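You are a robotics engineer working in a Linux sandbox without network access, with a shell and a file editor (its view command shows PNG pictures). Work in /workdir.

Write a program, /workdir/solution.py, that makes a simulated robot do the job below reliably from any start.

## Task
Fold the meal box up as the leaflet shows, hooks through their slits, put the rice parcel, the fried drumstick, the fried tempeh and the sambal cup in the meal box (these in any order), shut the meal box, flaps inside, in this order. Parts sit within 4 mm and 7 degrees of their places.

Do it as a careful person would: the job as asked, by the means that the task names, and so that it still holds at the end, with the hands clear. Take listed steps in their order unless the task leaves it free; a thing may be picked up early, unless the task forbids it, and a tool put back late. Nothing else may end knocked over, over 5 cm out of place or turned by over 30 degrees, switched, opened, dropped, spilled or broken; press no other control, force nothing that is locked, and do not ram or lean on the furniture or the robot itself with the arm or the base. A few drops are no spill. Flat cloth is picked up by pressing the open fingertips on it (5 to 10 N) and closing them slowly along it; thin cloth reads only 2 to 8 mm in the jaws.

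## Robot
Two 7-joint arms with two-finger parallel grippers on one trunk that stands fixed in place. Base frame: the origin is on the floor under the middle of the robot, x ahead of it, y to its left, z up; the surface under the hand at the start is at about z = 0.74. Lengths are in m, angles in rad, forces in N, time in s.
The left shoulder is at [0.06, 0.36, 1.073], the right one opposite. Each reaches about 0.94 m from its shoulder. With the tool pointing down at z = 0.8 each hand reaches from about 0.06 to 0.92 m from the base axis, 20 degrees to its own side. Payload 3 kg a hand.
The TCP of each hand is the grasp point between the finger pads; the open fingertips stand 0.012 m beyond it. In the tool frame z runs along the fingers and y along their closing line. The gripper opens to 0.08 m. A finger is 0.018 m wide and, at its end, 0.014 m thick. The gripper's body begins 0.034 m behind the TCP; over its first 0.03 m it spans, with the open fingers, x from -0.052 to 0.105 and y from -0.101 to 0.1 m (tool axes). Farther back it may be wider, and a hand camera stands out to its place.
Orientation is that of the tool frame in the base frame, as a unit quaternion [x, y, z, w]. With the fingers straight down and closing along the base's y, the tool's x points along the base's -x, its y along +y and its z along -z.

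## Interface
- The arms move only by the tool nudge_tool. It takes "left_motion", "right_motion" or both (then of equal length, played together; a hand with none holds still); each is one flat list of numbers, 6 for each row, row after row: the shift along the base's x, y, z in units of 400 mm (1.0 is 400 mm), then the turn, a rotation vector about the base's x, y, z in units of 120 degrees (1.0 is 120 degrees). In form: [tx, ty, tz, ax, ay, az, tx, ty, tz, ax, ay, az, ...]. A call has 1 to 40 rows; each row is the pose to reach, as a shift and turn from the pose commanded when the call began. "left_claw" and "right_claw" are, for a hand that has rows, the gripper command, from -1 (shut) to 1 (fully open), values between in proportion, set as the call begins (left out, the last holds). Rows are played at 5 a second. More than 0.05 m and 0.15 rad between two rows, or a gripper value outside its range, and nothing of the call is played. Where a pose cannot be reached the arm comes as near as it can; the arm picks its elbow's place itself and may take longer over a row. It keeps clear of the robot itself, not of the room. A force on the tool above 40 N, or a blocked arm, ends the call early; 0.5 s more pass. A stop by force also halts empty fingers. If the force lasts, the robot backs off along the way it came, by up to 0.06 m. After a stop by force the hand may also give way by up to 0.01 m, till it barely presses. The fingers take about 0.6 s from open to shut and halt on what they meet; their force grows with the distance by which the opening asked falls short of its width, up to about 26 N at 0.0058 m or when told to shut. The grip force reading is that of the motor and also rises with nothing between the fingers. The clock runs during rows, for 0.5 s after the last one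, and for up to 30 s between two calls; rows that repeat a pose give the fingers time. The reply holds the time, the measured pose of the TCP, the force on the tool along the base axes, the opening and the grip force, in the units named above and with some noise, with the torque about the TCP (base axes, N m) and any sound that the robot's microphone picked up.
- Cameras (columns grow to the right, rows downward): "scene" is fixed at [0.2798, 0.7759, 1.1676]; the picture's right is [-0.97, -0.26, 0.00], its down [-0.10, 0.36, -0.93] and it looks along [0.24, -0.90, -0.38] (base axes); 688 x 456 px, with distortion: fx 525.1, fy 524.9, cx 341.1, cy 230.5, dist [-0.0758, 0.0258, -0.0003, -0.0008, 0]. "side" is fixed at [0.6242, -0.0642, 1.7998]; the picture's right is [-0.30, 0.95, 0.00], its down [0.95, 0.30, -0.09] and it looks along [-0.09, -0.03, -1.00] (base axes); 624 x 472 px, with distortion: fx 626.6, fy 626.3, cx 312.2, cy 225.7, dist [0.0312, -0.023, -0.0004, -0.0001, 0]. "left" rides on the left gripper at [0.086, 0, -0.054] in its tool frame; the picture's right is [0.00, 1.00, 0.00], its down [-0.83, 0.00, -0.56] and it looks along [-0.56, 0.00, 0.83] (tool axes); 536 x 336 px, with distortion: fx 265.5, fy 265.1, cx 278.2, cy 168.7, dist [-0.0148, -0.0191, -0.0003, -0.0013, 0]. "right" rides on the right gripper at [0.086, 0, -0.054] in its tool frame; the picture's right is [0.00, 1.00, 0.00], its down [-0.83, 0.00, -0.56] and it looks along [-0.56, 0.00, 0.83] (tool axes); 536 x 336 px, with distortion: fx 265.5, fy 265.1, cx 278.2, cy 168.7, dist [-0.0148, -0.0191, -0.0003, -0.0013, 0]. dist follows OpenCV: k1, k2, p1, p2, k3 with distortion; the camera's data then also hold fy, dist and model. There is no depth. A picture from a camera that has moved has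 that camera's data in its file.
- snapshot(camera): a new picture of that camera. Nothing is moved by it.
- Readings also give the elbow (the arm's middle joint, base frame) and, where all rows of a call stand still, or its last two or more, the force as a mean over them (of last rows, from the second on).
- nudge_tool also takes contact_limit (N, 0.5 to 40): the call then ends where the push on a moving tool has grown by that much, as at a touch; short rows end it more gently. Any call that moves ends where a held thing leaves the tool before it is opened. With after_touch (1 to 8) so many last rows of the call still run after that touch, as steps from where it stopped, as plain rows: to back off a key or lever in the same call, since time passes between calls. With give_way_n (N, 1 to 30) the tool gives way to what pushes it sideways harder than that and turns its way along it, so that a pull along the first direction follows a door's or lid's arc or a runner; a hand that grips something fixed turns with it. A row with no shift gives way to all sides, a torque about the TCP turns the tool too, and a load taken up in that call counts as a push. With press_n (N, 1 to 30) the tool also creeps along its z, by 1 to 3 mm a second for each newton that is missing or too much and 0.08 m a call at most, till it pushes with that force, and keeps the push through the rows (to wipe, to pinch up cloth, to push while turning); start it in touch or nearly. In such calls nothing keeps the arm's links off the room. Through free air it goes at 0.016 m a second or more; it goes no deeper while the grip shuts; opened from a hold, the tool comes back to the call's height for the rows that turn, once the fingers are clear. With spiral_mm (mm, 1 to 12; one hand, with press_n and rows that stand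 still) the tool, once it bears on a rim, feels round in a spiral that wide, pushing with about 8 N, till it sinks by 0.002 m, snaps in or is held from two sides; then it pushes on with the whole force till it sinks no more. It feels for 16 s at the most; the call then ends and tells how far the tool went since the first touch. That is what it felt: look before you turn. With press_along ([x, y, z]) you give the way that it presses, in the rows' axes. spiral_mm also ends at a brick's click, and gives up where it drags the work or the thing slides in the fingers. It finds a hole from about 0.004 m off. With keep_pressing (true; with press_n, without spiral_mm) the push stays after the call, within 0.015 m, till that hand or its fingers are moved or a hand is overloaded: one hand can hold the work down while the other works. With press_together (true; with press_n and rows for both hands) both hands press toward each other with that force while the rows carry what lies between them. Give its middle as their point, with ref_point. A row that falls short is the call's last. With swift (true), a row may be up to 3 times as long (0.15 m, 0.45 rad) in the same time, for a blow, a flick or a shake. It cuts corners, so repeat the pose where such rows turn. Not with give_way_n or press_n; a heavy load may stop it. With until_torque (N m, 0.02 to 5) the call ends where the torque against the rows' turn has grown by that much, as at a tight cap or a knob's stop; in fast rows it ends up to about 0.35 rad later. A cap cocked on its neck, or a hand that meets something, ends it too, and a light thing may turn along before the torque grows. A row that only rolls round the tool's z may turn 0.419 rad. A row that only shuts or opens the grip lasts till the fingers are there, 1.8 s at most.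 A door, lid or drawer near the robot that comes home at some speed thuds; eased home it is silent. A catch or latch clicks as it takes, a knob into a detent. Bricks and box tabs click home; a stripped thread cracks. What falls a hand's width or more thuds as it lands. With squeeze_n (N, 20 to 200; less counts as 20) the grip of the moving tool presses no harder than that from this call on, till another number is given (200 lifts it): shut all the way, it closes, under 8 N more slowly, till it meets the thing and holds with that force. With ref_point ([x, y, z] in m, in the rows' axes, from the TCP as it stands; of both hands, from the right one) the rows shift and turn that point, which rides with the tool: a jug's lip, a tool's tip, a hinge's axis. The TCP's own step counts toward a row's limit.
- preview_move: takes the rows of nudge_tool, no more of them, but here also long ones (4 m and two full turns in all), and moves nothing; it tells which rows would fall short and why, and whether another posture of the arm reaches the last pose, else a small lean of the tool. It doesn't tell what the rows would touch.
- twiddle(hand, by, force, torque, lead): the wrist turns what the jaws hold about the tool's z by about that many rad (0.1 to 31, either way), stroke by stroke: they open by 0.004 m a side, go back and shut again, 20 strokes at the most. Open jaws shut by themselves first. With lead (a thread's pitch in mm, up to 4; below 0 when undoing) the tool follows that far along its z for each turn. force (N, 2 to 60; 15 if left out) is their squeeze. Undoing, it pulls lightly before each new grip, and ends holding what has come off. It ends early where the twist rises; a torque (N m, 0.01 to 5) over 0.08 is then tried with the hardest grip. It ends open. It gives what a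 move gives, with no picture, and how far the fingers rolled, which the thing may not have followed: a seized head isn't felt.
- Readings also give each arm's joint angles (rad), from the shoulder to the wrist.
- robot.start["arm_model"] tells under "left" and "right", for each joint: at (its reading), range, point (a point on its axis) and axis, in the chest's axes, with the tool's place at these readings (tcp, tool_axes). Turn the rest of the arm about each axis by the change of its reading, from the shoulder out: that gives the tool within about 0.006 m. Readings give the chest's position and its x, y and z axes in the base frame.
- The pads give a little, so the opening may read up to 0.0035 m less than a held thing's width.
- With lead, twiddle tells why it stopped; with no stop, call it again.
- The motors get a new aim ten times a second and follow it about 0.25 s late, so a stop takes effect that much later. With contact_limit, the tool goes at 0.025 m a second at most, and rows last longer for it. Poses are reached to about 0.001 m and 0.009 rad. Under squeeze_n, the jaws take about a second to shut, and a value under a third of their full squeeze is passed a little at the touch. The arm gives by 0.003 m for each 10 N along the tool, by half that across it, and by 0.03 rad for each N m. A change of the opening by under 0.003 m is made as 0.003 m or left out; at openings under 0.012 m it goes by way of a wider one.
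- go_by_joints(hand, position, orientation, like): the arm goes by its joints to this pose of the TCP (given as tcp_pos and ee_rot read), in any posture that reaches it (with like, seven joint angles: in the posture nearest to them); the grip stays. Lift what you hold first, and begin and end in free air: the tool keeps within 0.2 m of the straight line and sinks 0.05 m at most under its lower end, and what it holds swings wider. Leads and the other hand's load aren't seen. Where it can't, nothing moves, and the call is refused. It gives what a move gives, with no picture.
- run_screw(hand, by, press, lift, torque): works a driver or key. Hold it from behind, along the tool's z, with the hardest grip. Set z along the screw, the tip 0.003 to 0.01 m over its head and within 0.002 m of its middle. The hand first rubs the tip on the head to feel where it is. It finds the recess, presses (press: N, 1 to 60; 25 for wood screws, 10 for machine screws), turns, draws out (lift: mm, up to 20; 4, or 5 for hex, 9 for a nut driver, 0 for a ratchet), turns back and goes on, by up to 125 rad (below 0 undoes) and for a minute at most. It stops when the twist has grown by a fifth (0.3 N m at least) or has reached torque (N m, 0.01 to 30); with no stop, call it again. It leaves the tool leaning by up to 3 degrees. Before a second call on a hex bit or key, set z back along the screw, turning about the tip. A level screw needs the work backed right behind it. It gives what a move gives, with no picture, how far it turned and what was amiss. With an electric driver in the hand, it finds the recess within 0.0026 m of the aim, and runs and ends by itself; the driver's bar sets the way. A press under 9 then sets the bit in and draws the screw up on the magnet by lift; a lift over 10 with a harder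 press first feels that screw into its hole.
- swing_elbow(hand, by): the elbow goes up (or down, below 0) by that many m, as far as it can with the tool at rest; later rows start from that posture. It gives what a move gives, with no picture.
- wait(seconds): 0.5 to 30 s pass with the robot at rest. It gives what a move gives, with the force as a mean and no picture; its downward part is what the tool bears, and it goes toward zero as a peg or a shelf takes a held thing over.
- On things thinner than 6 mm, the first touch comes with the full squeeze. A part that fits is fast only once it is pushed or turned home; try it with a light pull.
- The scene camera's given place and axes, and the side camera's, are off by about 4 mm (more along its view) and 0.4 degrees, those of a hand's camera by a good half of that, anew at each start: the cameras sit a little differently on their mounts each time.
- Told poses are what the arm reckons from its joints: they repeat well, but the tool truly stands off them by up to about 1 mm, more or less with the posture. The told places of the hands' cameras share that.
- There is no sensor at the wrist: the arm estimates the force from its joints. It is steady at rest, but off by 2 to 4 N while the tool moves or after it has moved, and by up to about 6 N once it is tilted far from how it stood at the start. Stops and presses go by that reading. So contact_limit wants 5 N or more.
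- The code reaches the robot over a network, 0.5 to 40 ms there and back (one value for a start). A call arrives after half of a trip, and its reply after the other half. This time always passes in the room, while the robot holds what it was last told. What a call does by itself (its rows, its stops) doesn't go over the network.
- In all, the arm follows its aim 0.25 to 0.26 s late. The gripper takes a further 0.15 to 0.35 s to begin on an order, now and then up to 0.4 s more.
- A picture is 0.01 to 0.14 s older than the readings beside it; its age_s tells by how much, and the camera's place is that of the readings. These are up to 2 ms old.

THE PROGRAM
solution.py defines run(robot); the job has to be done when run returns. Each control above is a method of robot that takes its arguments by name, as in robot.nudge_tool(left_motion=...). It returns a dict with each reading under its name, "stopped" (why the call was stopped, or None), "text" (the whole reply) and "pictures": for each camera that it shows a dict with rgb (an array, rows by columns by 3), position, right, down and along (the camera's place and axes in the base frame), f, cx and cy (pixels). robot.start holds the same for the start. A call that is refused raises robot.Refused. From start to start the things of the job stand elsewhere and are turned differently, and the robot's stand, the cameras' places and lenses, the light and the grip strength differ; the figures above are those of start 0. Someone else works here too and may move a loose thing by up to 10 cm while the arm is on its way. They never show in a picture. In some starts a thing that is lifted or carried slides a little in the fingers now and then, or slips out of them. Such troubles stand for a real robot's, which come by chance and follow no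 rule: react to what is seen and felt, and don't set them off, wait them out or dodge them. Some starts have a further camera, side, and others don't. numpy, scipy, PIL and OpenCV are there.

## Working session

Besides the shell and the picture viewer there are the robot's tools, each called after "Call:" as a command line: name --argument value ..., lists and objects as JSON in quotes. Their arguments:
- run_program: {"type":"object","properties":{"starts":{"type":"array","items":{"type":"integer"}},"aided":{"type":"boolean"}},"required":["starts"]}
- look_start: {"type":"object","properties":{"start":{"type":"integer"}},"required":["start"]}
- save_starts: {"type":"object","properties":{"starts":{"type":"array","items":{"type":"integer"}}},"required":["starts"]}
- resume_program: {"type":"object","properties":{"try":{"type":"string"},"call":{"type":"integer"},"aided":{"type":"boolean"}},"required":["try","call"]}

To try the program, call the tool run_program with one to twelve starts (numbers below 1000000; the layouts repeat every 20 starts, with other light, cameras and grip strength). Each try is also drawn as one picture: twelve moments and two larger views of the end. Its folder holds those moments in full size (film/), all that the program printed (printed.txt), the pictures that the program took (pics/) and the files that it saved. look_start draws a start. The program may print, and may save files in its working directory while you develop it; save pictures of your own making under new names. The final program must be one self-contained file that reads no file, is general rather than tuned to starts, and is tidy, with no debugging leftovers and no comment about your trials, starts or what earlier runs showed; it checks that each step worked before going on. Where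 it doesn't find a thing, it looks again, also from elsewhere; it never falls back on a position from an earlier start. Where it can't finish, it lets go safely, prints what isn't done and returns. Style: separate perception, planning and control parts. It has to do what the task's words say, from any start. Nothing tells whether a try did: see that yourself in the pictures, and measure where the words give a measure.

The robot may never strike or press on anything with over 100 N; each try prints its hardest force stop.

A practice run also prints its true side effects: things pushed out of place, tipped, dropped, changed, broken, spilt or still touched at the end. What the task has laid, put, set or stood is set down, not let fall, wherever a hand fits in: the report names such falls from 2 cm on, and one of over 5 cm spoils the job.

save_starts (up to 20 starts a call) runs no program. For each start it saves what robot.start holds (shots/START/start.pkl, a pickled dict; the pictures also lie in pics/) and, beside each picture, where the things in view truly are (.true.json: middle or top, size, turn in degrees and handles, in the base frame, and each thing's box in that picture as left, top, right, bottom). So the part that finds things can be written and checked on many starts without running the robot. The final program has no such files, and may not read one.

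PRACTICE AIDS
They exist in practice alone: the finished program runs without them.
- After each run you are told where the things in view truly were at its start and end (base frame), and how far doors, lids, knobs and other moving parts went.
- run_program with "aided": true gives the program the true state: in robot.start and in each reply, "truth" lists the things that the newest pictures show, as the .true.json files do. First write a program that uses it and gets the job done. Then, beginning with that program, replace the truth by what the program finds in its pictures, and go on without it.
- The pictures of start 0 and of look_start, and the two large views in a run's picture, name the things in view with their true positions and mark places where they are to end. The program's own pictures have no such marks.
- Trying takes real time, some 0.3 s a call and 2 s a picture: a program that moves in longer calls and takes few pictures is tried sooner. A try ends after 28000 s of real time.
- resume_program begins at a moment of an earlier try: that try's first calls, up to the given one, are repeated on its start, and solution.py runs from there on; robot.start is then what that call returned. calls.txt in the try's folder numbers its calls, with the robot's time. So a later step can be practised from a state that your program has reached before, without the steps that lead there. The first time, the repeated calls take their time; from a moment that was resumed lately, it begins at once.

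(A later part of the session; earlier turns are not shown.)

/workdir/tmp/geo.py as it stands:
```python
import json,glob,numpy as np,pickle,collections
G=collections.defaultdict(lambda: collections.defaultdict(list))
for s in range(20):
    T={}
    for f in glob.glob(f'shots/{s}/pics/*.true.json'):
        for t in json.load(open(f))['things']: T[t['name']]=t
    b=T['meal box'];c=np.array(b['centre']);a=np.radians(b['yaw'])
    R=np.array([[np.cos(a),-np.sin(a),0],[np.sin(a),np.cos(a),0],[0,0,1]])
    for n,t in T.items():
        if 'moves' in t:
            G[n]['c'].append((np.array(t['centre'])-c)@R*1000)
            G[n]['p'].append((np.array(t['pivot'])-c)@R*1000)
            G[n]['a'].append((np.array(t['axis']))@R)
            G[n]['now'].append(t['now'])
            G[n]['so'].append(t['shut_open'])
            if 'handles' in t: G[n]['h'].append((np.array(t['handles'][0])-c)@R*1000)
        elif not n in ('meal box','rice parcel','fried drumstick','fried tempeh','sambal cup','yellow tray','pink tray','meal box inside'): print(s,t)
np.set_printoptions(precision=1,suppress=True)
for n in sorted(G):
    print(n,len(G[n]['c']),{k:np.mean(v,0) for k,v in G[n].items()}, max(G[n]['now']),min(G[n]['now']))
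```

```bash
cd /workdir && ls dev runs && wc -l dev/*.py
```

```text
dev:
L
clear.py
ctl.py
dbg.py
fake.py
geo.py
job.py
mk.py
old
plan.py
sub.py
util.py
x1.py
x2.py

runs:
002_start15
003_start15
004_start19
005_start19
006_start19
007_start19
008_start19
008_start39
010_start0
010_start19
010_start39
010_start59
011_start0
011_start19
011_start39
012_start0
013_start0
013_start20
013_start40
014_start0
014_start20
014_start40
015_start0
015_start20
015_start40
015_start60
016_start0
016_start20
016_start40
017_start19
017_start39
017_start59
018_start19
019_start0
019_start1
019_start10
020_start0
021_start0
022_start0
   38 dev/clear.py
   93 dev/ctl.py
   21 dev/dbg.py
   23 dev/fake.py
  133 dev/geo.py
  183 dev/job.py
   11 dev/mk.py
  109 dev/plan.py
    2 dev/sub.py
   23 dev/util.py
   40 dev/x1.py
   20 dev/x2.py
  696 total
```

```bash
cd /workdir && cat dev/geo.py dev/plan.py
```

```text
import cv2
import numpy as np
from scipy import ndimage
from scipy.spatial.transform import Rotation

# ======================================================================================
# Geometry. Lengths are in mm and angles in degrees throughout.
# ======================================================================================

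LEFT, RIGHT = 1, -1
HANDS = {LEFT: "left", RIGHT: "right"}
FAST = 220


def vec(*values):
    return np.array(values, float)


def sin(angle):
    return np.sin(np.radians(angle))


def cos(angle):
    return np.cos(np.radians(angle))


def heading(v):
    return np.degrees(np.arctan2(v[1], v[0]))


def wrap(angle, period=360):
    return (angle + period / 2) % period - period / 2


def turn(axis, angle):
    return Rotation.from_euler(axis, angle, degrees=True).as_matrix()


def steps(first, last, step):
    """Evenly spaced values from first to last, no more than step apart."""
    return np.linspace(first, last, int(np.ceil(abs(last - first) / step)) + 1)


class Pose:
    """A rigid placement. As a waypoint it also holds the speed (mm/s) at which it is approached."""

    def __init__(self, p=(0, 0, 0), R=np.eye(3), speed=FAST):
        self.p, self.R, self.speed = np.array(p, float), R, speed

    def __matmul__(self, other):
        return Pose(self.apply(other.p), self.R @ other.R, other.speed)

    def apply(self, points):
        return np.asarray(points, float) @ self.R.T + self.p

    def inverse(self):
        return Pose(-self.p @ self.R, self.R.T)

    def shifted(self, x=0, y=0, z=0):
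        return Pose(self.p + (x, y, z), self.R)

    def lifted_to(self, z):
        return self.shifted(z=max(0, z - self.p[2]))

    def at(self, speed):
        return Pose(self.p, self.R, speed)

    @property
    def yaw(self):
        return heading(self.R[:, 0])


def flat_pose(x, y, z, yaw):
    return Pose((x, y, z), turn("z", yaw))


# The box frame lies on the table under the middle of the floor, with y toward the lid and z up.
CARD = 1.5
FRONT, BACK = -1, 1


class Panel:
    """A piece of the blank. Its crease frame has x across the panel, y along the crease and z inside."""

    def __init__(self, parent, hinge, outward, outline, slits=()):
        self.parent = parent
        self.crease = flat_pose(*hinge, CARD / 2, outward)
        self.outline = np.array(outline, float)
        self.slits = [np.array(slit, float) for slit in slits]
        self.length = np.max((self.outline - hinge) @ self.crease.R[:2, 0])

    def fold(self, angle):
        """The motion that takes the panel from flat to folded, with its parent lying flat."""
        return self.crease @ Pose(R=turn("y", -angle)) @ self.crease.inverse()


def rectangle(x0, x1, y0, y1):
    return [(x0, y0), (x1, y0), (x1, y1), (x0, y1)]


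def cut_blank():
    tab = vec((90.3, 62), (130.3, 62), (130.3, 92), (120, 105), (109, 112), (90.3, 113))
    hook = vec((130.3, 66), (135, 66), (141.5, 72), (141.5, 81), (135, 87), (130.3, 87))
    wing = vec((86, 118), (108, 137), (108, 209), (86, 227))
    tuck = [(82, 230.5), (79, 245), (64, 258.5), (-64, 258.5), (-79, 245), (-82, 230.5)]
    panels = {"floor": Panel(None, (0, 0), 0, rectangle(-88, 88, -58, 58))}
    for end in (FRONT, BACK):
        panels["wall", end] = Panel("floor", (0, 58 * end), 90 * end, rectangle(-90.3, 90.3, 58 * end, 116 * end))
    panels["lid"] = Panel(("wall", BACK), (0, 116), 90, rectangle(-86, 86, 116, 230.5))
    panels["tuck"] = Panel("lid", (0, 230.5), 90, tuck)
    for side in HANDS:
        outward = 90 - 90 * side
        slits = [rectangle(96 * side, 119 * side, 12.5 * end, 19.5 * end) for end in (FRONT, BACK)]
        panels["side", side] = Panel("floor", (88 * side, 0), outward,
                                     rectangle(88 * side, 146 * side, -57.5, 57.5), slits)
        panels["wing", side] = Panel("lid", (86 * side, 0), outward, wing * (side, 1))
        for end in (FRONT, BACK):
            panels["tab", side, end] = Panel(("wall", end), (90.3 * side, 0), outward, tab * (side, end))
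            panels["hook", side, end] = Panel(("tab", side, end), (130.3 * side, 0), outward, hook * (side, end))
    return panels


PANELS = cut_blank()


def panel_poses(angles):
    """For each panel, the motion from its place in the flat blank to its place at these fold angles."""
    poses = {"floor": Pose()}
    for name, panel in PANELS.items():
        if panel.parent:
            poses[name] = poses[panel.parent] @ panel.fold(angles.get(name, 0))
    return poses

# ======================================================================================
# Planning. With the lid toward the robot, the side x > 0 of the box is the left hand's,
# so a hand's number (+1 or -1) also names its side.
# ======================================================================================

TABLE = 740
TIP = 12
FINGER_HALF_WIDTH = 9
POINTING_DOWN = np.diag([1.0, -1.0, -1.0])


def hand_axes(azimuth, pitch=0):
    """Fingers down with the camera toward azimuth, then pitched so that the camera sinks."""
    return turn("z", azimuth) @ turn("y", pitch) @ POINTING_DOWN


def outward(hand):
    return 90 - 90 * hand


def bearing(hand, point):
    return heading(point[:2] - vec(60, 360 * hand))


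def wrist_turn(hand, pose):
    """Roughly how far the last joint is from the middle of its range, for a pose in the base frame."""
    _, _, z, w = Rotation.from_matrix(pose.R @ POINTING_DOWN).as_quat()
    return wrap(2 * heading((w, z)) - 180 + 45 * hand - bearing(hand, pose.p))


def interpolate(hand, start, way):
    """Rows of allowed size through base-frame waypoints, turning the way round that the wrist can."""
    rows = []
    for goal in way:
        twist = wrist_turn(hand, goal) - wrist_turn(hand, start) + bearing(hand, goal.p) - bearing(hand, start.p)
        tilt = Rotation.from_matrix(turn("z", -twist) @ goal.R @ start.R.T).as_rotvec()
        need = max(np.linalg.norm(goal.p - start.p) / (goal.speed / 5),
                   (abs(np.radians(twist)) + np.linalg.norm(tilt)) / 0.145)
        count = max(1, int(np.ceil(need - 1e-6)))
        for t in np.arange(1, count + 1) / count:
            axes = turn("z", twist * t) @ Rotation.from_rotvec(tilt * t).as_matrix() @ start.R
            rows.append(Pose(start.p + (goal.p - start.p) * t, axes))
        start = goal
    return rows or [start]


def pushing(point, azimuth, lean=0, camera=-1):
    """The fingers' leading edge at point, pushing toward azimuth with their narrow faces.

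    A positive lean puts the wrist ahead of the fingertips. The camera leads (+1) or trails (-1).
    """
    axes = hand_axes(azimuth + 90 - 90 * camera, camera * lean)
    return Pose(vec(*point) - axes @ (FINGER_HALF_WIDTH * camera, 0, TIP), axes)


def lookout(hand, height=200):
    return Pose((170 * hand, 0, height), hand_axes(outward(hand), 10))


class Crease:
    """Finger poses for folding a panel whose parent lies flat, at one place along its crease."""

    def __init__(self, name, place, lean=0, camera=-1):
        panel = PANELS[name]
        self.frame, self.length, self.lean, self.camera = panel.crease, panel.length, lean, camera
        self.along = place * np.sum(panel.crease.R[:, 1])

    def edge(self, out, up, lean=None):
        """The leading edge so far out from the crease and so far above the table."""
        lean = self.lean if lean is None else lean
        return self.frame @ pushing((out, self.along, up - CARD / 2), 180, lean, self.camera)

    def on_face(self, radius, angle, rise=0, lean=None):
        """The leading edge on the outer face of the panel folded to angle."""
        half = CARD / 2
        return self.edge(radius * cos(angle) + half * sin(angle),
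                         radius * sin(angle) - half * cos(angle) + half + rise, lean)


def corner_pose(side, angle, slack, deeper=0):
    """One open finger behind the front wall and the other on its tab, folded to angle."""
    gap, radius, height = 60, 27, 34
    along, normal = vec(side * cos(angle), sin(angle)), vec(side * sin(angle), -cos(angle))
    on_tab = vec(side * 90.3, -58) + radius * along + (CARD / 2 - deeper) * normal
    wall_y = -58 - CARD / 2 - slack
    on_wall = vec(on_tab[0] - side * np.sqrt(gap ** 2 - (on_tab[1] - wall_y) ** 2), wall_y)
    return pushing((*(on_tab + on_wall) / 2, height), heading(on_tab - on_wall) + 90 * side, -10, 1)


def tipping_pose(hand, angle):
    """The grip on a side wall with the box rolled about the crease of its back wall."""
    axes = hand_axes(90, -45)
    return PANELS["wall", BACK].fold(-angle) @ Pose(vec(87.5 * hand, -4, 46) - axes @ (0, 0, TIP), axes)


def tipped_tab_pose(hand, deeper):
    """One of the open fingers on a back tab while the box lies on its back wall."""
    return pushing((hand * (91 - deeper), 35, 30), outward(-hand), -22)


def upright_tab_pose(hand, end, deeper):
    """One of the fingers, 20 mm open, on a tab of the upright box, with the hand clear of the wing."""
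    return pushing((hand * (91 - deeper), 19 * end, 42), outward(-hand), -31)


def lid_point(angle, along, inward):
    """(y, z) of a point given from the lid's crease, with the lid so far forward of upright."""
    return vec(58 - along * sin(angle) - inward * cos(angle), 58.75 + along * cos(angle) - inward * sin(angle))
```

```bash
cd /workdir && cat dev/ctl.py dev/job.py
```

```text
# ======================================================================================
# Control
# ======================================================================================

class Setback(Exception):
    """A move was cut short, or a check showed that a step has not worked."""


class Arms:
    """Plays waypoints, given in a movable work frame, on both arms."""

    def __init__(self, robot):
        self.robot = robot
        self.frame = Pose((0, 0, TABLE))
        self.reading = robot.wait(seconds=0.5)
        self.commanded = {hand: self.measured(hand) for hand in HANDS}
        self.clicks = 0

    def read(self, hand, what):
        return np.array(self.reading[f"{HANDS[hand]}_{what}"], float)

    def measured(self, hand):
        return Pose(1000 * self.read(hand, "tcp_pos"), Rotation.from_quat(self.read(hand, "ee_rot")).as_matrix())

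    def pose(self, hand):
        return self.frame.inverse() @ self.measured(hand)

    def aim(self, hand):
        return (self.frame.inverse() @ self.commanded[hand]).at(FAST)

    def gap(self, hand):
        return 1000 * float(self.read(hand, "finger_gap"))

    def wait(self, seconds):
        self.reading = self.robot.wait(seconds=float(np.clip(seconds, 0.5, 30)))

    def go(self, hand, *way, gap=None, **options):
        self.move({hand: way}, {} if gap is None else {hand: gap}, **options)

    def move(self, ways, gaps=None, **options):
        """Move the hands together along their waypoints, with their openings set at the outset."""
        gaps = gaps or {}
        paths = {hand: interpolate(hand, self.commanded[hand], [self.frame @ pose for pose in way])
                 for hand, way in ways.items()}
        count = max(map(len, paths.values()))
        paths = {hand: path + path[-1:] * (count - len(path)) for hand, path in paths.items()}
        for first in range(0, count, 40):
            self.play({hand: path[first:first + 40] for hand, path in paths.items()}, gaps, options)

    def play(self, paths, gaps, options):
        call = dict(options)
        for hand, path in paths.items():
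            origin, rows = self.commanded[hand], []
            for pose in path:
                rows += list((pose.p - origin.p) / 400)
                rows += list(Rotation.from_matrix(pose.R @ origin.R.T).as_rotvec() / np.radians(120))
            call[f"{HANDS[hand]}_motion"] = [float(value) for value in rows]
            if hand in gaps:
                call[f"{HANDS[hand]}_claw"] = float(np.clip(gaps[hand] / 40 - 1, -1, 1))
        try:
            self.reading = self.robot.nudge_tool(**call)
        except self.robot.Refused as refusal:
            raise Setback(f"a move was refused: {refusal}")
        self.clicks += self.reading["text"].count("click")
        trace_reply(self)  #DEV
        if self.reading["stopped"]:
            self.commanded = {hand: self.measured(hand) for hand in HANDS}
            raise Setback(f"a move was stopped: {self.reading['stopped']}")
        self.commanded.update({hand: path[-1] for hand, path in paths.items()})
        short = [hand for hand in paths if f"{HANDS[hand]} hand out of reach" in self.reading["text"]]
        if short:
            log('SHORT', [(h, self.aim(h).p, self.pose(h).p, self.reading[HANDS[h] + '_joint angles']) for h in short])  #DEV
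            self.commanded.update({hand: self.measured(hand) for hand in short})
            raise Setback("an arm fell short of its pose")

    def settle(self, hand):
        """In free air: bring the elbow back over the arm, where it keeps clear of the other arm."""
        pose = self.commanded[hand]
        reach = -hand * np.radians(bearing(hand, pose.p))
        joints = self.read(hand, "joint angles")
        if abs(joints[0] - reach) > 0.7:
            like = [reach - 0.2, joints[1], 0.2, joints[3], 0, joints[5], joints[6]]
            try:
                self.reading = self.robot.go_by_joints(
                    hand=HANDS[hand], position=(pose.p / 1000).tolist(),
                    orientation=Rotation.from_matrix(pose.R).as_quat().tolist(), like=[float(q) for q in like])
            except self.robot.Refused:
                log('gbj refused')  #DEV
                pass
            st(self, f'settled {np.round(joints,2).tolist()} -> {self.reading[HANDS[hand] + "_joint angles"]}', hand, -hand)  #DEV
        if np.linalg.norm(self.measured(hand).p - pose.p) > 1.5:
            self.commanded[hand] = self.measured(hand)

class Job:
    def __init__(self, robot):
        self.robot = robot
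        self.arms = Arms(robot)
        self.holder = None

    def over(self, hand, pose, height=110):
        """Waypoints that take a hand up, across and down to pose."""
        return [self.arms.aim(hand).lifted_to(height), pose.lifted_to(height), pose.at(150)]

    def withdraw(self, *hands, height=200):
        if self.holder and self.holder[0] in hands:
            self.holder = None
        self.arms.move({hand: [self.arms.aim(hand).lifted_to(height - 90), lookout(hand, height)] for hand in hands})
        for hand in hands:
            self.arms.settle(hand)

    def hold(self, hand, y):
        """Pin the blank to the table with the open fingers of one hand."""
        if self.holder == (hand, y):
            return
        if self.holder:
            self.withdraw(-hand)
        pose = Pose((55 * hand, y, TIP + CARD), hand_axes(outward(hand), 4))
        self.arms.go(hand, *self.over(hand, pose.shifted(z=5), 25 if self.holder else 110),
                     pose.shifted(z=-8.5).at(12), gap=80)
        self.holder = (hand, y)
        st(self.arms, 'hold', hand)  #DEV
        self.look(-hand)

    def feel_card(self, hand, crease):
        """Touch the card near its edge; returns how much higher the table is than the arm reckons."""
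        out = crease.length - 5
        self.arms.go(hand, *self.over(hand, crease.edge(out, 5), 40), crease.edge(out, 0).at(8), gap=0)
        rise = self.arms.pose(hand).p[2] - crease.edge(out, CARD).p[2]
        self.arms.go(hand, crease.edge(out, 3.5).at(30), crease.edge(out + 9, 3.5).at(50))
        return rise

    def catch_edge(self, hand, crease, up):
        """Press the fingers against a panel's cut edge; returns the radius that keeps up this pressure."""
        start, end = crease.length + 4, crease.length - 4
        self.arms.go(hand, crease.edge(start, up + 2).at(100), crease.edge(start, up).at(5), crease.edge(end, up).at(8))
        met = (self.arms.pose(hand).p - crease.edge(0, up).p) @ crease.frame.R[:, 0]
        st(self.arms, f'caught up {up:.1f} du {met - crease.length:.1f}', hand)  #DEV
        return met - 3.5

    def prise(self, hand, crease, up, angle):
        """Lift a panel by friction on its cut edge."""
        radius = self.catch_edge(hand, crease, up)
        return [crease.edge(radius * cos(a), radius * sin(a) + up).at(25) for a in steps(0, angle, 7)[1:]]

    def loosen_wall(self, hand, crease):
        """Bend a wall up so that it springs back to where a finger fits under it."""
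        way = self.prise(hand, crease, self.feel_card(hand, crease) + 0.4, 42)
        self.arms.go(hand, *way)
        st(self.arms, 'prised', hand)  #DEV
        self.arms.go(hand, crease.edge(64, 36).at(100))
        st(self.arms, 'loose', hand)  #DEV

    def fold_side(self, hand):
        """Fold a side wall almost flat onto the floor, so that it springs back to upright."""
        self.hold(-hand, 40)
        crease = Crease(("side", hand), 0)
        self.loosen_wall(hand, crease)
        way = [crease.edge(63, 3)] + [crease.edge(58 * cos(a), 58 * sin(a) - 11) for a in steps(14, 90, 11)]
        way += [crease.on_face(46, a) for a in (105, 120, 135, 150, 160, 164, TOP - 1, TOP)]
        self.arms.go(hand, *[pose.at(100) for pose in way])
        st(self.arms, 'top', hand)  #DEV
        self.arms.wait(DWELL)
        self.arms.go(hand, *[crease.on_face(46, a).at(100) for a in (150, 130, 110, 90, 75)], crease.edge(14, 75))
        st(self.arms, 'off', hand)  #DEV

    def fold_hook(self, hand, end):
        self.hold(-hand, 0)
        crease = Crease(("hook", hand, end), 76 * end, 18)
        self.rise = self.feel_card(hand, crease)
        shift = self.catch_edge(hand, crease, self.rise + 0.4) + 3.5 - crease.length
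        way = [crease.edge(8 * cos(a) + shift, 8 * sin(a) + self.rise).at(10) for a in (15, 30, 45, 60)]
        way += [crease.edge(8 * cos(a) + shift, 8 * sin(a) + self.rise + 1, 18 * (180 - a) / 120).at(12)
                for a in (75, 90, 105, 120, 135, 150, 160, 168, 176)]
        self.arms.go(hand, *way)
        st(self.arms, 'hook', hand)  #DEV
        self.arms.go(hand, crease.edge(-6, 25, 0).at(60))
        st(self.arms, 'off', hand)  #DEV

    def bend_back_tab(self, hand):
        self.hold(-hand, 56)
        crease = Crease(("tab", hand, BACK), 88)
        self.arms.go(hand, *self.over(hand, crease.edge(45, 5), 40), gap=0)
        way = self.prise(hand, crease, self.rise + 0.4, 84)
        self.arms.go(hand, *way, *[crease.on_face(30, a).at(60) for a in (100, 112, 120, 125)])
        st(self.arms, 'tab', hand)  #DEV
        self.arms.go(hand, *[crease.on_face(30, a) for a in (110, 90, 70, 55)], crease.edge(42, 42).at(100))
        st(self.arms, 'off', hand)  #DEV

    def break_crease(self, hand, name, place, lean=15):
        """Start the fold of a flap of the lid, which hangs over the table's edge."""
        self.hold(-hand, 56)
        crease = Crease(name, place, lean)
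        self.arms.go(hand, *self.over(hand, crease.edge(crease.length + 12, -8), 90), gap=0)
        radius, rim = crease.length - 3, 9 * sin(lean)
        way = [crease.edge(radius * cos(a) + rim, radius * sin(a) - 8).at(12) for a in steps(0, 72, 8)]
        self.arms.go(hand, way[0])
        st(self.arms, f'{name} met', hand)  #DEV
        self.arms.go(hand, *way[1:])
        st(self.arms, 'top', hand)  #DEV
        self.arms.go(hand, crease.edge(crease.length + 10, radius - 8).at(60))
        st(self.arms, 'off', hand)  #DEV

    def press_home(self, hand, pose_at):
        """Push a tab deeper, a millimetre at a time, till its hook clicks."""
        for deeper in range(1, 6):
            st(self.arms, f'deeper {deeper - 1}', hand, -hand)  #DEV
            if self.arms.clicks:
                break
            self.arms.go(hand, pose_at(deeper).at(20))
        return self.arms.clicks > 0

    def close_front_corner(self, hand, first):
        self.hold(-hand, 56)
        slack = 0.3 if first else 3
        if first:
            self.arms.go(hand, Pose((120, -110, 130), hand_axes(90)))
            self.loosen_wall(hand, Crease(("wall", FRONT), 40 * hand, 0, 1))
            crease = Crease(("wall", FRONT), 87.3 * hand, -10, 1)
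            way = [crease.edge(62, 36).at(60), crease.edge(62, 3).at(100)]
            way += [crease.edge(58 * cos(a) + 1, 58 * sin(a) - 11).at(100) for a in steps(14, 88, 11)]
            self.arms.go(hand, *way, gap=60)
            st(self.arms, 'raised', hand)  #DEV
        else:
            self.arms.go(hand, *self.over(hand, corner_pose(hand, 0, slack).shifted(y=-12)), gap=60)
        self.arms.clicks = 0
        self.arms.go(hand, *[corner_pose(hand, a, slack).at(40) for a in (0, 15, 30, 45, 60, 70, 78, 84, 90)])
        self.press_home(hand, lambda deeper: corner_pose(hand, 90, slack, deeper))
        self.arms.go(hand, corner_pose(hand, 90, slack).shifted(15 * hand, -15).at(50))
        st(self.arms, 'released', hand)  #DEV

    def close_first_back_corner(self, hand):
        """Roll the box onto its back wall with one hand, and press the far tab home with the other."""
        grip = tipping_pose(hand, 0)
        self.arms.go(hand, grip.lifted_to(130), grip.shifted(z=35), grip.at(50), gap=30)
        self.arms.go(hand, gap=0)
        st(self.arms, f'pinched {self.arms.gap(hand)}', hand)  #DEV
        self.arms.go(hand, *[tipping_pose(hand, a).at(100) for a in steps(0, 90, 6)])
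        self.snap(-hand)
        st(self.arms, 'tipped', hand)  #DEV
        self.arms.go(-hand, *self.over(-hand, tipped_tab_pose(-hand, -35)), gap=80)
        self.arms.clicks = 0
        self.arms.go(-hand, tipped_tab_pose(-hand, 0).at(30))
        self.press_home(-hand, lambda deeper: tipped_tab_pose(-hand, deeper))
        self.arms.go(-hand, tipped_tab_pose(-hand, -35).at(100), lookout(-hand, 260))
        self.snap(-hand)
        self.arms.go(hand, *[tipping_pose(hand, a).at(100) for a in steps(90, 0, 6)])
        st(self.arms, 'untipped', hand)  #DEV
        self.arms.go(hand, gap=20)
        self.arms.go(hand, grip.shifted(y=-15, z=30).at(100), grip.shifted(80 * hand, -15, 60), lookout(hand, 260))

    def grip_front_wall(self, hand):
        pose = Pose((45 * hand, -58, 54), hand_axes(outward(hand), 12))
        self.arms.go(hand, pose.shifted(110 * hand, -15, 70), pose.shifted(0, -15, 50), pose.shifted(z=25), pose.at(100), gap=30)
        self.arms.go(hand, gap=0)
        st(self.arms, f'gripped {self.arms.gap(hand)}', hand)  #DEV

    def release_front_wall(self, hand):
        self.arms.go(hand, gap=20)
        pose = self.arms.aim(hand)
        self.arms.go(hand, pose.shifted(z=25).at(100), pose.shifted(0, -15, 50), pose.shifted(110 * hand, -15, 70),
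                     lookout(hand, 260))

    def close_upright_tab(self, hand, end):
        self.arms.go(hand, *self.over(hand, upright_tab_pose(hand, end, -35)), gap=20)
        self.arms.clicks = 0
        self.arms.go(hand, upright_tab_pose(hand, end, 0).at(30))
        self.press_home(hand, lambda deeper: upright_tab_pose(hand, end, deeper))
        self.arms.go(hand, upright_tab_pose(hand, end, -40).at(100), lookout(hand, 260))

    def lay_lid_back(self, hand, angle):
        """Push the lid over backward by the tip of the tuck flap."""
        way = [pushing((55 * hand, *lid_point(a, 138, 15) - (0, 12)), 90, 0, 1).at(100) for a in steps(10, angle, 7)]
        self.arms.go(hand, way[0].shifted(100 * hand, 0, 60), way[0].shifted(z=50), *way, gap=0)
        st(self.arms, 'lid back', hand, -hand)  #DEV
        self.arms.wait(1)
        self.arms.go(hand, *way[:1:-1], way[2].shifted(z=50), lookout(hand, 260))
```

```bash
cd /workdir && cat dev/x1.py dev/x2.py dev/dbg.py dev/mk.py dev/util.py dev/L dev/fake.py dev/clear.py
```

```text
def snap(self,*cams):
    for c in cams: r=self.robot.snapshot(camera=HANDS.get(c,c))
    return r
def look(self,*cams):
    T=truth(self.snap(*cams)); b=T['box']; yaw=b['yaw']
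    ax=[heading(T[k]['axis'])-o for k,o in(('LW',90),('RW',-90),('FW',180),('BW',0),('LID',0)) if k in T]
    if ax: yaw+=wrap(ax[0]-yaw)*0.8
    self.arms.frame=flat_pose(b['centre'][0]*1000,b['centre'][1]*1000,740,yaw)
    self.arms.reading['truth']=list(T.values()); st(self.arms,f'look {self.arms.frame.p} {yaw:.1f}')
Job.snap=snap; Job.look=look
def drag(J,X,Y):
    A=J.arms
    for k in range(4):
        F=A.frame; dy=wrap(90-F.yaw)
        if np.hypot(F.p[0]-X,F.p[1]-Y)<6 and abs(dy)<3: break
        h=1 if F.p[1]+Y>0 else -1
        mid=F@Pose((0,30,0),hand_axes(90+dy/2))
        g=Pose((0,30,5),hand_axes(90 if abs(wrist_turn(h,mid))<90 else 270))
        A.go(h,*J.over(h,g.shifted(z=14)),g.at(12),gap=80); st(A,'press',h)
        way=[(F.inverse()@flat_pose(*(F.p+(vec(X,Y,740)-F.p)*t),F.yaw+dy*t)@g).at(40) for t in np.linspace(0,1,int(abs(dy)/5)+2)[1:]]
        A.go(h,*way); st(A,'dragged',h)
        J.withdraw(1,-1,height=260); J.look(1,-1)
def run(robot):
    global TOP,DWELL
    k=which_start(robot); TOP,DWELL={0:(168,0.8),1:(166,1),10:(169,0.5)}[k]
    J=Job(robot); A=J.arms; J.look('scene')
    A.frame=flat_pose(*A.frame.p,90); J.withdraw(1,-1,height=260); J.look(1,-1)
    drag(J,*{0:(505,0),1:(490,-70),10:(550,-80)}[k])
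    def see(h): J.withdraw(h); J.look(h)
    for h in (1,-1): J.fold_side(h); see(h)
    for h in (-1,1):
        for e in (-1,1): J.fold_hook(h,e)
        see(h); J.break_crease(h,('wing',h),{0:190,1:175,10:170}[k]); J.bend_back_tab(h); see(h)
    J.break_crease(1,'tuck',40); see(1)
    J.close_front_corner(1,True); see(1)
    J.close_front_corner(-1,False); J.withdraw(1,-1); J.look(1,-1)
    h=1 if k==0 else -1
    J.close_first_back_corner(h); J.look(-h,h)
    J.grip_front_wall(-h); J.look(h); J.close_upright_tab(h,BACK); J.look(h)
    J.lay_lid_back(h,-48); J.release_front_wall(-h); J.look(1); J.look(-1); J.look('scene')
def preview(A,h,*way):
    path=interpolate(h,A.commanded[h],[A.frame@p for p in way]); o=A.commanded[h]; rows=[]
    for p in path[:40]: rows+=list((p.p-o.p)/400)+list(Rotation.from_matrix(p.R@o.R.T).as_rotvec()/np.radians(120))
    r=A.robot.preview_move(**{HANDS[h]+'_motion':[float(x) for x in rows]}); log(list(r),r['text'][:700])
def js(A): log([(A.reading[n+'_joint angles'],A.reading[n+'_elbow']) for n in HANDS.values()])
def run(robot):
    J=Job(robot); A=J.arms; A.frame=flat_pose(511,-1,740,89.3); js(A)
    A.commanded[-1]=A.commanded[-1].shifted(z=-8.8); J.holder=(-1,56); J.rise=.3
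    c=Crease(('tab',1,1),88)
    def see(h): J.withdraw(h); J.look(h); js(A)
    A.go(1,c.edge(42,42)); see(1)
    A.go(1,c.edge(45,50),c.edge(45,10),*[c.on_face(36,a) for a in (20,35,50,65,80)],*[c.on_face(30,a) for a in (90,100,112,120,125)]); st(A,'tab',1); js(A)
    A.go(1,c.edge(42,42)); see(1)
    A.go(1,Pose((150,260,110),hand_axes(60))); J.break_crease(1,'tuck',52,8); preview(A,1,*[A.aim(1).shifted(-10*i,-25) for i in range(1,12)]); A.go(1,Pose((150,260,110),hand_axes(60))); see(1)
    J.close_front_corner(1,True); see(1)
    J.close_front_corner(-1,False); J.withdraw(1,-1); J.look(1,-1)
    h=1
    J.close_first_back_corner(h); J.look(-h,h); js(A)
    J.grip_front_wall(-h); J.look(h); J.close_upright_tab(h,BACK); J.look(h)
    J.lay_lid_back(h,-48); J.release_front_wall(-h); J.look(1); J.look(-1); J.look('scene')
np.set_printoptions(precision=1, suppress=True, linewidth=200)
LOG=open('log.txt','w')
def log(*a):
    print(*a,file=LOG); LOG.flush()
SH={'meal box':'box','left wall':'LW','right wall':'RW','front wall':'FW','back wall':'BW','lid':'LID','tuck flap':'TF','left lid wing':'LWG','right lid wing':'RWG'}
for a in('front','back'):
    for b in('left','right'):
        SH[f'{a} {b} corner tab']=(a[0]+b[0]).upper()+'T'; SH[f'{a} {b} hook']=(a[0]+b[0]).upper()+'H'
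def truth(r): return {SH.get(t['name'].replace('meal box ',''),t['name']):t for t in r.get('truth',[])}
SEEN={}
JL=open('joints.txt','w')
def trace_reply(A):
    print(A.reading['time'],*[A.reading[n+k] for n in HANDS.values() for k in('_joint angles','_elbow')],file=JL); JL.flush()
    for l in A.reading['text'].split('\n'):
        if (not l.startswith(('time','left','right','chest')) or ':' not in l or ' hand ' in l) and 'stops so far' not in l: log('   !!',l[:150])
def st(A,tag,*hs):
    T=truth(A.reading); b=T.get('box')
    new={k:T[k]['now'] for k in sorted(T) if abs(T[k].get('now',0)-SEEN.get(k,0))>0.7}
    log(tag,A.reading['time'],*[f"{HANDS[h][0]}{A.pose(h).p-A.aim(h).p} F{(A.read(h,'contact_force')@A.frame.R).round()}" for h in hs],
        f"| {A.frame.inverse().apply(1000*vec(*b['centre'])).round()} {wrap(b['yaw']-A.frame.yaw):.0f} t{b['tilt']}" if b else '',' '.join(f"{k}={v:g}" for k,v in new.items()))
    SEEN.update(new)
#!/usr/bin/env python3
"""mk.py files... : concatenates into solution.py, adds which_start(robot) for experiments"""
import sys,glob,json,re
F={}
for f in glob.glob('/workdir/shots/*/pics/000_scene.json'):
    F[int(f.split('/')[-3])]=json.load(open(f))['position']
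src=''.join(open('/workdir/dev/'+f).read()+'\n' for f in sys.argv[1:])
if 'which_start' in src:
    src+=f"\n_FP={F}\ndef which_start(robot):\n    p=robot.start['pictures']['scene']['position']\n    return min(_FP,key=lambda k:np.linalg.norm(p-_FP[k]))\n"
compile(src,'solution.py','exec')
open('/workdir/solution.py','w').write(src)
import json,glob,numpy as np,cv2,os,sys
from PIL import Image
def load(f):
    d=json.load(open(f[:-4]+'.json')); d={k:(np.array(v,float) if isinstance(v,list) else v) for k,v in d.items()}
    d['rgb']=np.array(Image.open(f).convert('RGB')); return d
def project(p,P):
    P=np.asarray(P,float)-p['position']
    z=P@p['along']; x=P@p['right']/z; y=P@p['down']/z
    k1,k2,p1,p2,k3=p.get('dist',np.zeros(5)); r2=x*x+y*y; k=1+k1*r2+k2*r2**2+k3*r2**3
    u=x*k+2*p1*x*y+p2*(r2+2*x*x); v=y*k+p1*(r2+2*y*y)+2*p2*x*y
    bad=(z<=0.005)|(r2>2.2)
    return np.stack([np.where(bad,-1e4,u*p['f']+p['cx']),np.where(bad,-1e4,v*p.get('fy',p['f'])+p['cy'])],-1)
def montage(fs,out='tmp/a.png',cols=3,scale=1,crop=None):
    ims=[np.array(Image.open(f).convert('RGB')) if isinstance(f,str) else f for f in fs]
    if crop: ims=[i[crop[1]:crop[3],crop[0]:crop[2]] for i in ims]
    ims=[cv2.resize(i,None,fx=scale,fy=scale,interpolation=cv2.INTER_CUBIC if scale>=1 else cv2.INTER_AREA) for i in ims]
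    h=max(i.shape[0] for i in ims);w=max(i.shape[1] for i in ims);cols=min(cols,len(ims))
    M=np.zeros((h*((len(ims)+cols-1)//cols),w*cols,3),np.uint8)
    for k,i in enumerate(ims):
        if isinstance(fs[k],str): cv2.putText(i,os.path.basename(fs[k])[:-4],(3,14),0,0.5,(255,255,0),1)
        M[h*(k//cols):h*(k//cols)+i.shape[0],w*(k%cols):w*(k%cols)+i.shape[1]]=i
    Image.fromarray(M).save(out)
def lastrun(k=1): return sorted(glob.glob('/workdir/runs/*'),key=lambda f:int(os.path.basename(f).split('_')[0]))[-k]
#!/bin/bash
date; for d in $(ls -d /workdir/runs/* | tail -${1:-1}); do echo == $d; cat $d/log.txt; done
"""dry run of solution.py with an ideal robot (no physics)"""
import pickle,sys,json,numpy as np,os,importlib.util
from scipy.spatial.transform import Rotation as Rot
class Fake:
    class Refused(Exception): pass
    def __init__(s,k):
        s.start=pickle.load(open(f'/workdir/shots/{k}/start.pkl','rb')); s.s=dict(s.start); s.n=0;s.pics=0
        s.s['truth']=json.load(open(f'/workdir/shots/{k}/pics/000_scene.true.json'))['things']; s.s['text']='time: 0'
    def wait(s,seconds): s.s['time']+=seconds; return dict(s.s)
    def snapshot(s,camera): s.pics+=1; return dict(s.s)
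    def nudge_tool(s,**a):
        s.n+=1
        for h in('left','right'):
            if h+'_motion' not in a: continue
            r=np.reshape(a[h+'_motion'],(-1,6)); assert len(r)<=40
            P=np.vstack([np.zeros(3),r[:,:3]*.4]); R=Rot.from_rotvec(np.vstack([np.zeros(3),r[:,3:]*np.radians(120)]))
            assert np.linalg.norm(np.diff(P,axis=0),axis=1).max()<=.05 and (R[1:]*R[:-1].inv()).magnitude().max()<=.15
            s.s[h+'_tcp_pos']=list(s.s[h+'_tcp_pos']+P[-1]); s.s[h+'_ee_rot']=list((R[-1]*Rot.from_quat(s.s[h+'_ee_rot'])).as_quat())
            if h+'_claw' in a: s.s[h+'_finger_gap']=.04*(a[h+'_claw']+1)
        s.s['time']=round(s.s['time']+len(r)/5+.5,1); return dict(s.s)
if __name__=='__main__':
    os.chdir('/workdir/tmp'); sys.path.insert(0,'/workdir'); import solution
    f=Fake(int(sys.argv[1])); solution.run(f); print('calls',f.n,'pics',f.pics,'time',f.s['time'])
"""hand/panel clearances"""
import numpy as np
from scipy.spatial import ConvexHull
exec(open('/workdir/dev/geo.py').read()+open('/workdir/dev/plan.py').read())
def slab(rows): return np.array([(x,y,12-h) for h,x0,x1,y0,y1 in rows for x in(x0,x1) for y in(y0,y1)],float)
def hand_parts(gap):
    g=gap/2; P={}
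    for s in(1,-1):
        P[f'tip{s}']=slab([(0,-9,9,s*g,s*(g+14)),(18,-9,9,s*g,s*(g+16))])
        P[f'fin{s}']=slab([(18,-10.5,10.5,s*g,s*(g+17)),(33,-10.5,10.5,s*g,s*(g+26)),(46,-10.5,10.5,s*g,s*(g+26))])
    P['palm']=slab([(45.5,-16,16,-95,95),(52,-19.5,19.5,-98,98),(60,-21,21,-101,101),(100,-29,29,-101,101),(115,-31,31,-85,85)])
    P['bulge']=slab([(57.5,-52.5,0,-16,16),(92,-52.5,0,-16,16)])
    P['cam']=slab([(59,84,94,-13,13),(76,70,107,-13,13),(92,78,100,-13,13)])
    P['rod']=slab([(66,78,86,-7,7),(80,10,86,-7,7),(100,10,30,-7,7)])
    P['link7']=np.array([(44*cos(a),44*sin(a),12-h) for a in range(0,360,30) for h in(112,210)])
    return P
def panel_pts(angles,step=2):
    out={}
    for n,T in panel_poses(angles).items():
        o=PANELS[n].outline; lo,hi=o.min(0),o.max(0)
        g=np.array([(x,y) for x in np.arange(lo[0],hi[0],step) for y in np.arange(lo[1],hi[1],step) if cv2.pointPolygonTest(o.astype('f4'),(x,y),False)>=0]+[a+(b-a)*t for a,b in zip(o,np.roll(o,1,0)) for t in np.linspace(0,1,80)])
        out[n]=T.apply(np.c_[g,np.full(len(g),.75)])
    return out
def dist(hull,pts):
    e=ConvexHull(hull).equations; return (pts@e[:,:3].T+e[:,3]).max(1).min()
def check(tag,pose,gap,angles,box=Pose(),other=None,lim=6):
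    r=[]; PP=panel_pts(angles)
    for k,h in hand_parts(gap).items():
        h=pose.apply(h)
        if not k.startswith(('tip','fin')) and h[:,2].min()<42: r.append(f'{k}-z {h[:,2].min():.0f}')
        for n,p in PP.items():
            d=dist(h,box.apply(p))-.75
            if d<lim: r.append(f'{k}-{n} {d:.1f}')
        if other:
            for k2,h2 in hand_parts(other[1]).items():
                h2=other[0].apply(h2); d=dist((h[:,None]-h2[None]).reshape(-1,3),np.zeros((1,3)))
                if d<lim+4: r.append(f'{k}-OTHER{k2} {d:.1f}')
    print(tag,'; '.join(r))
```

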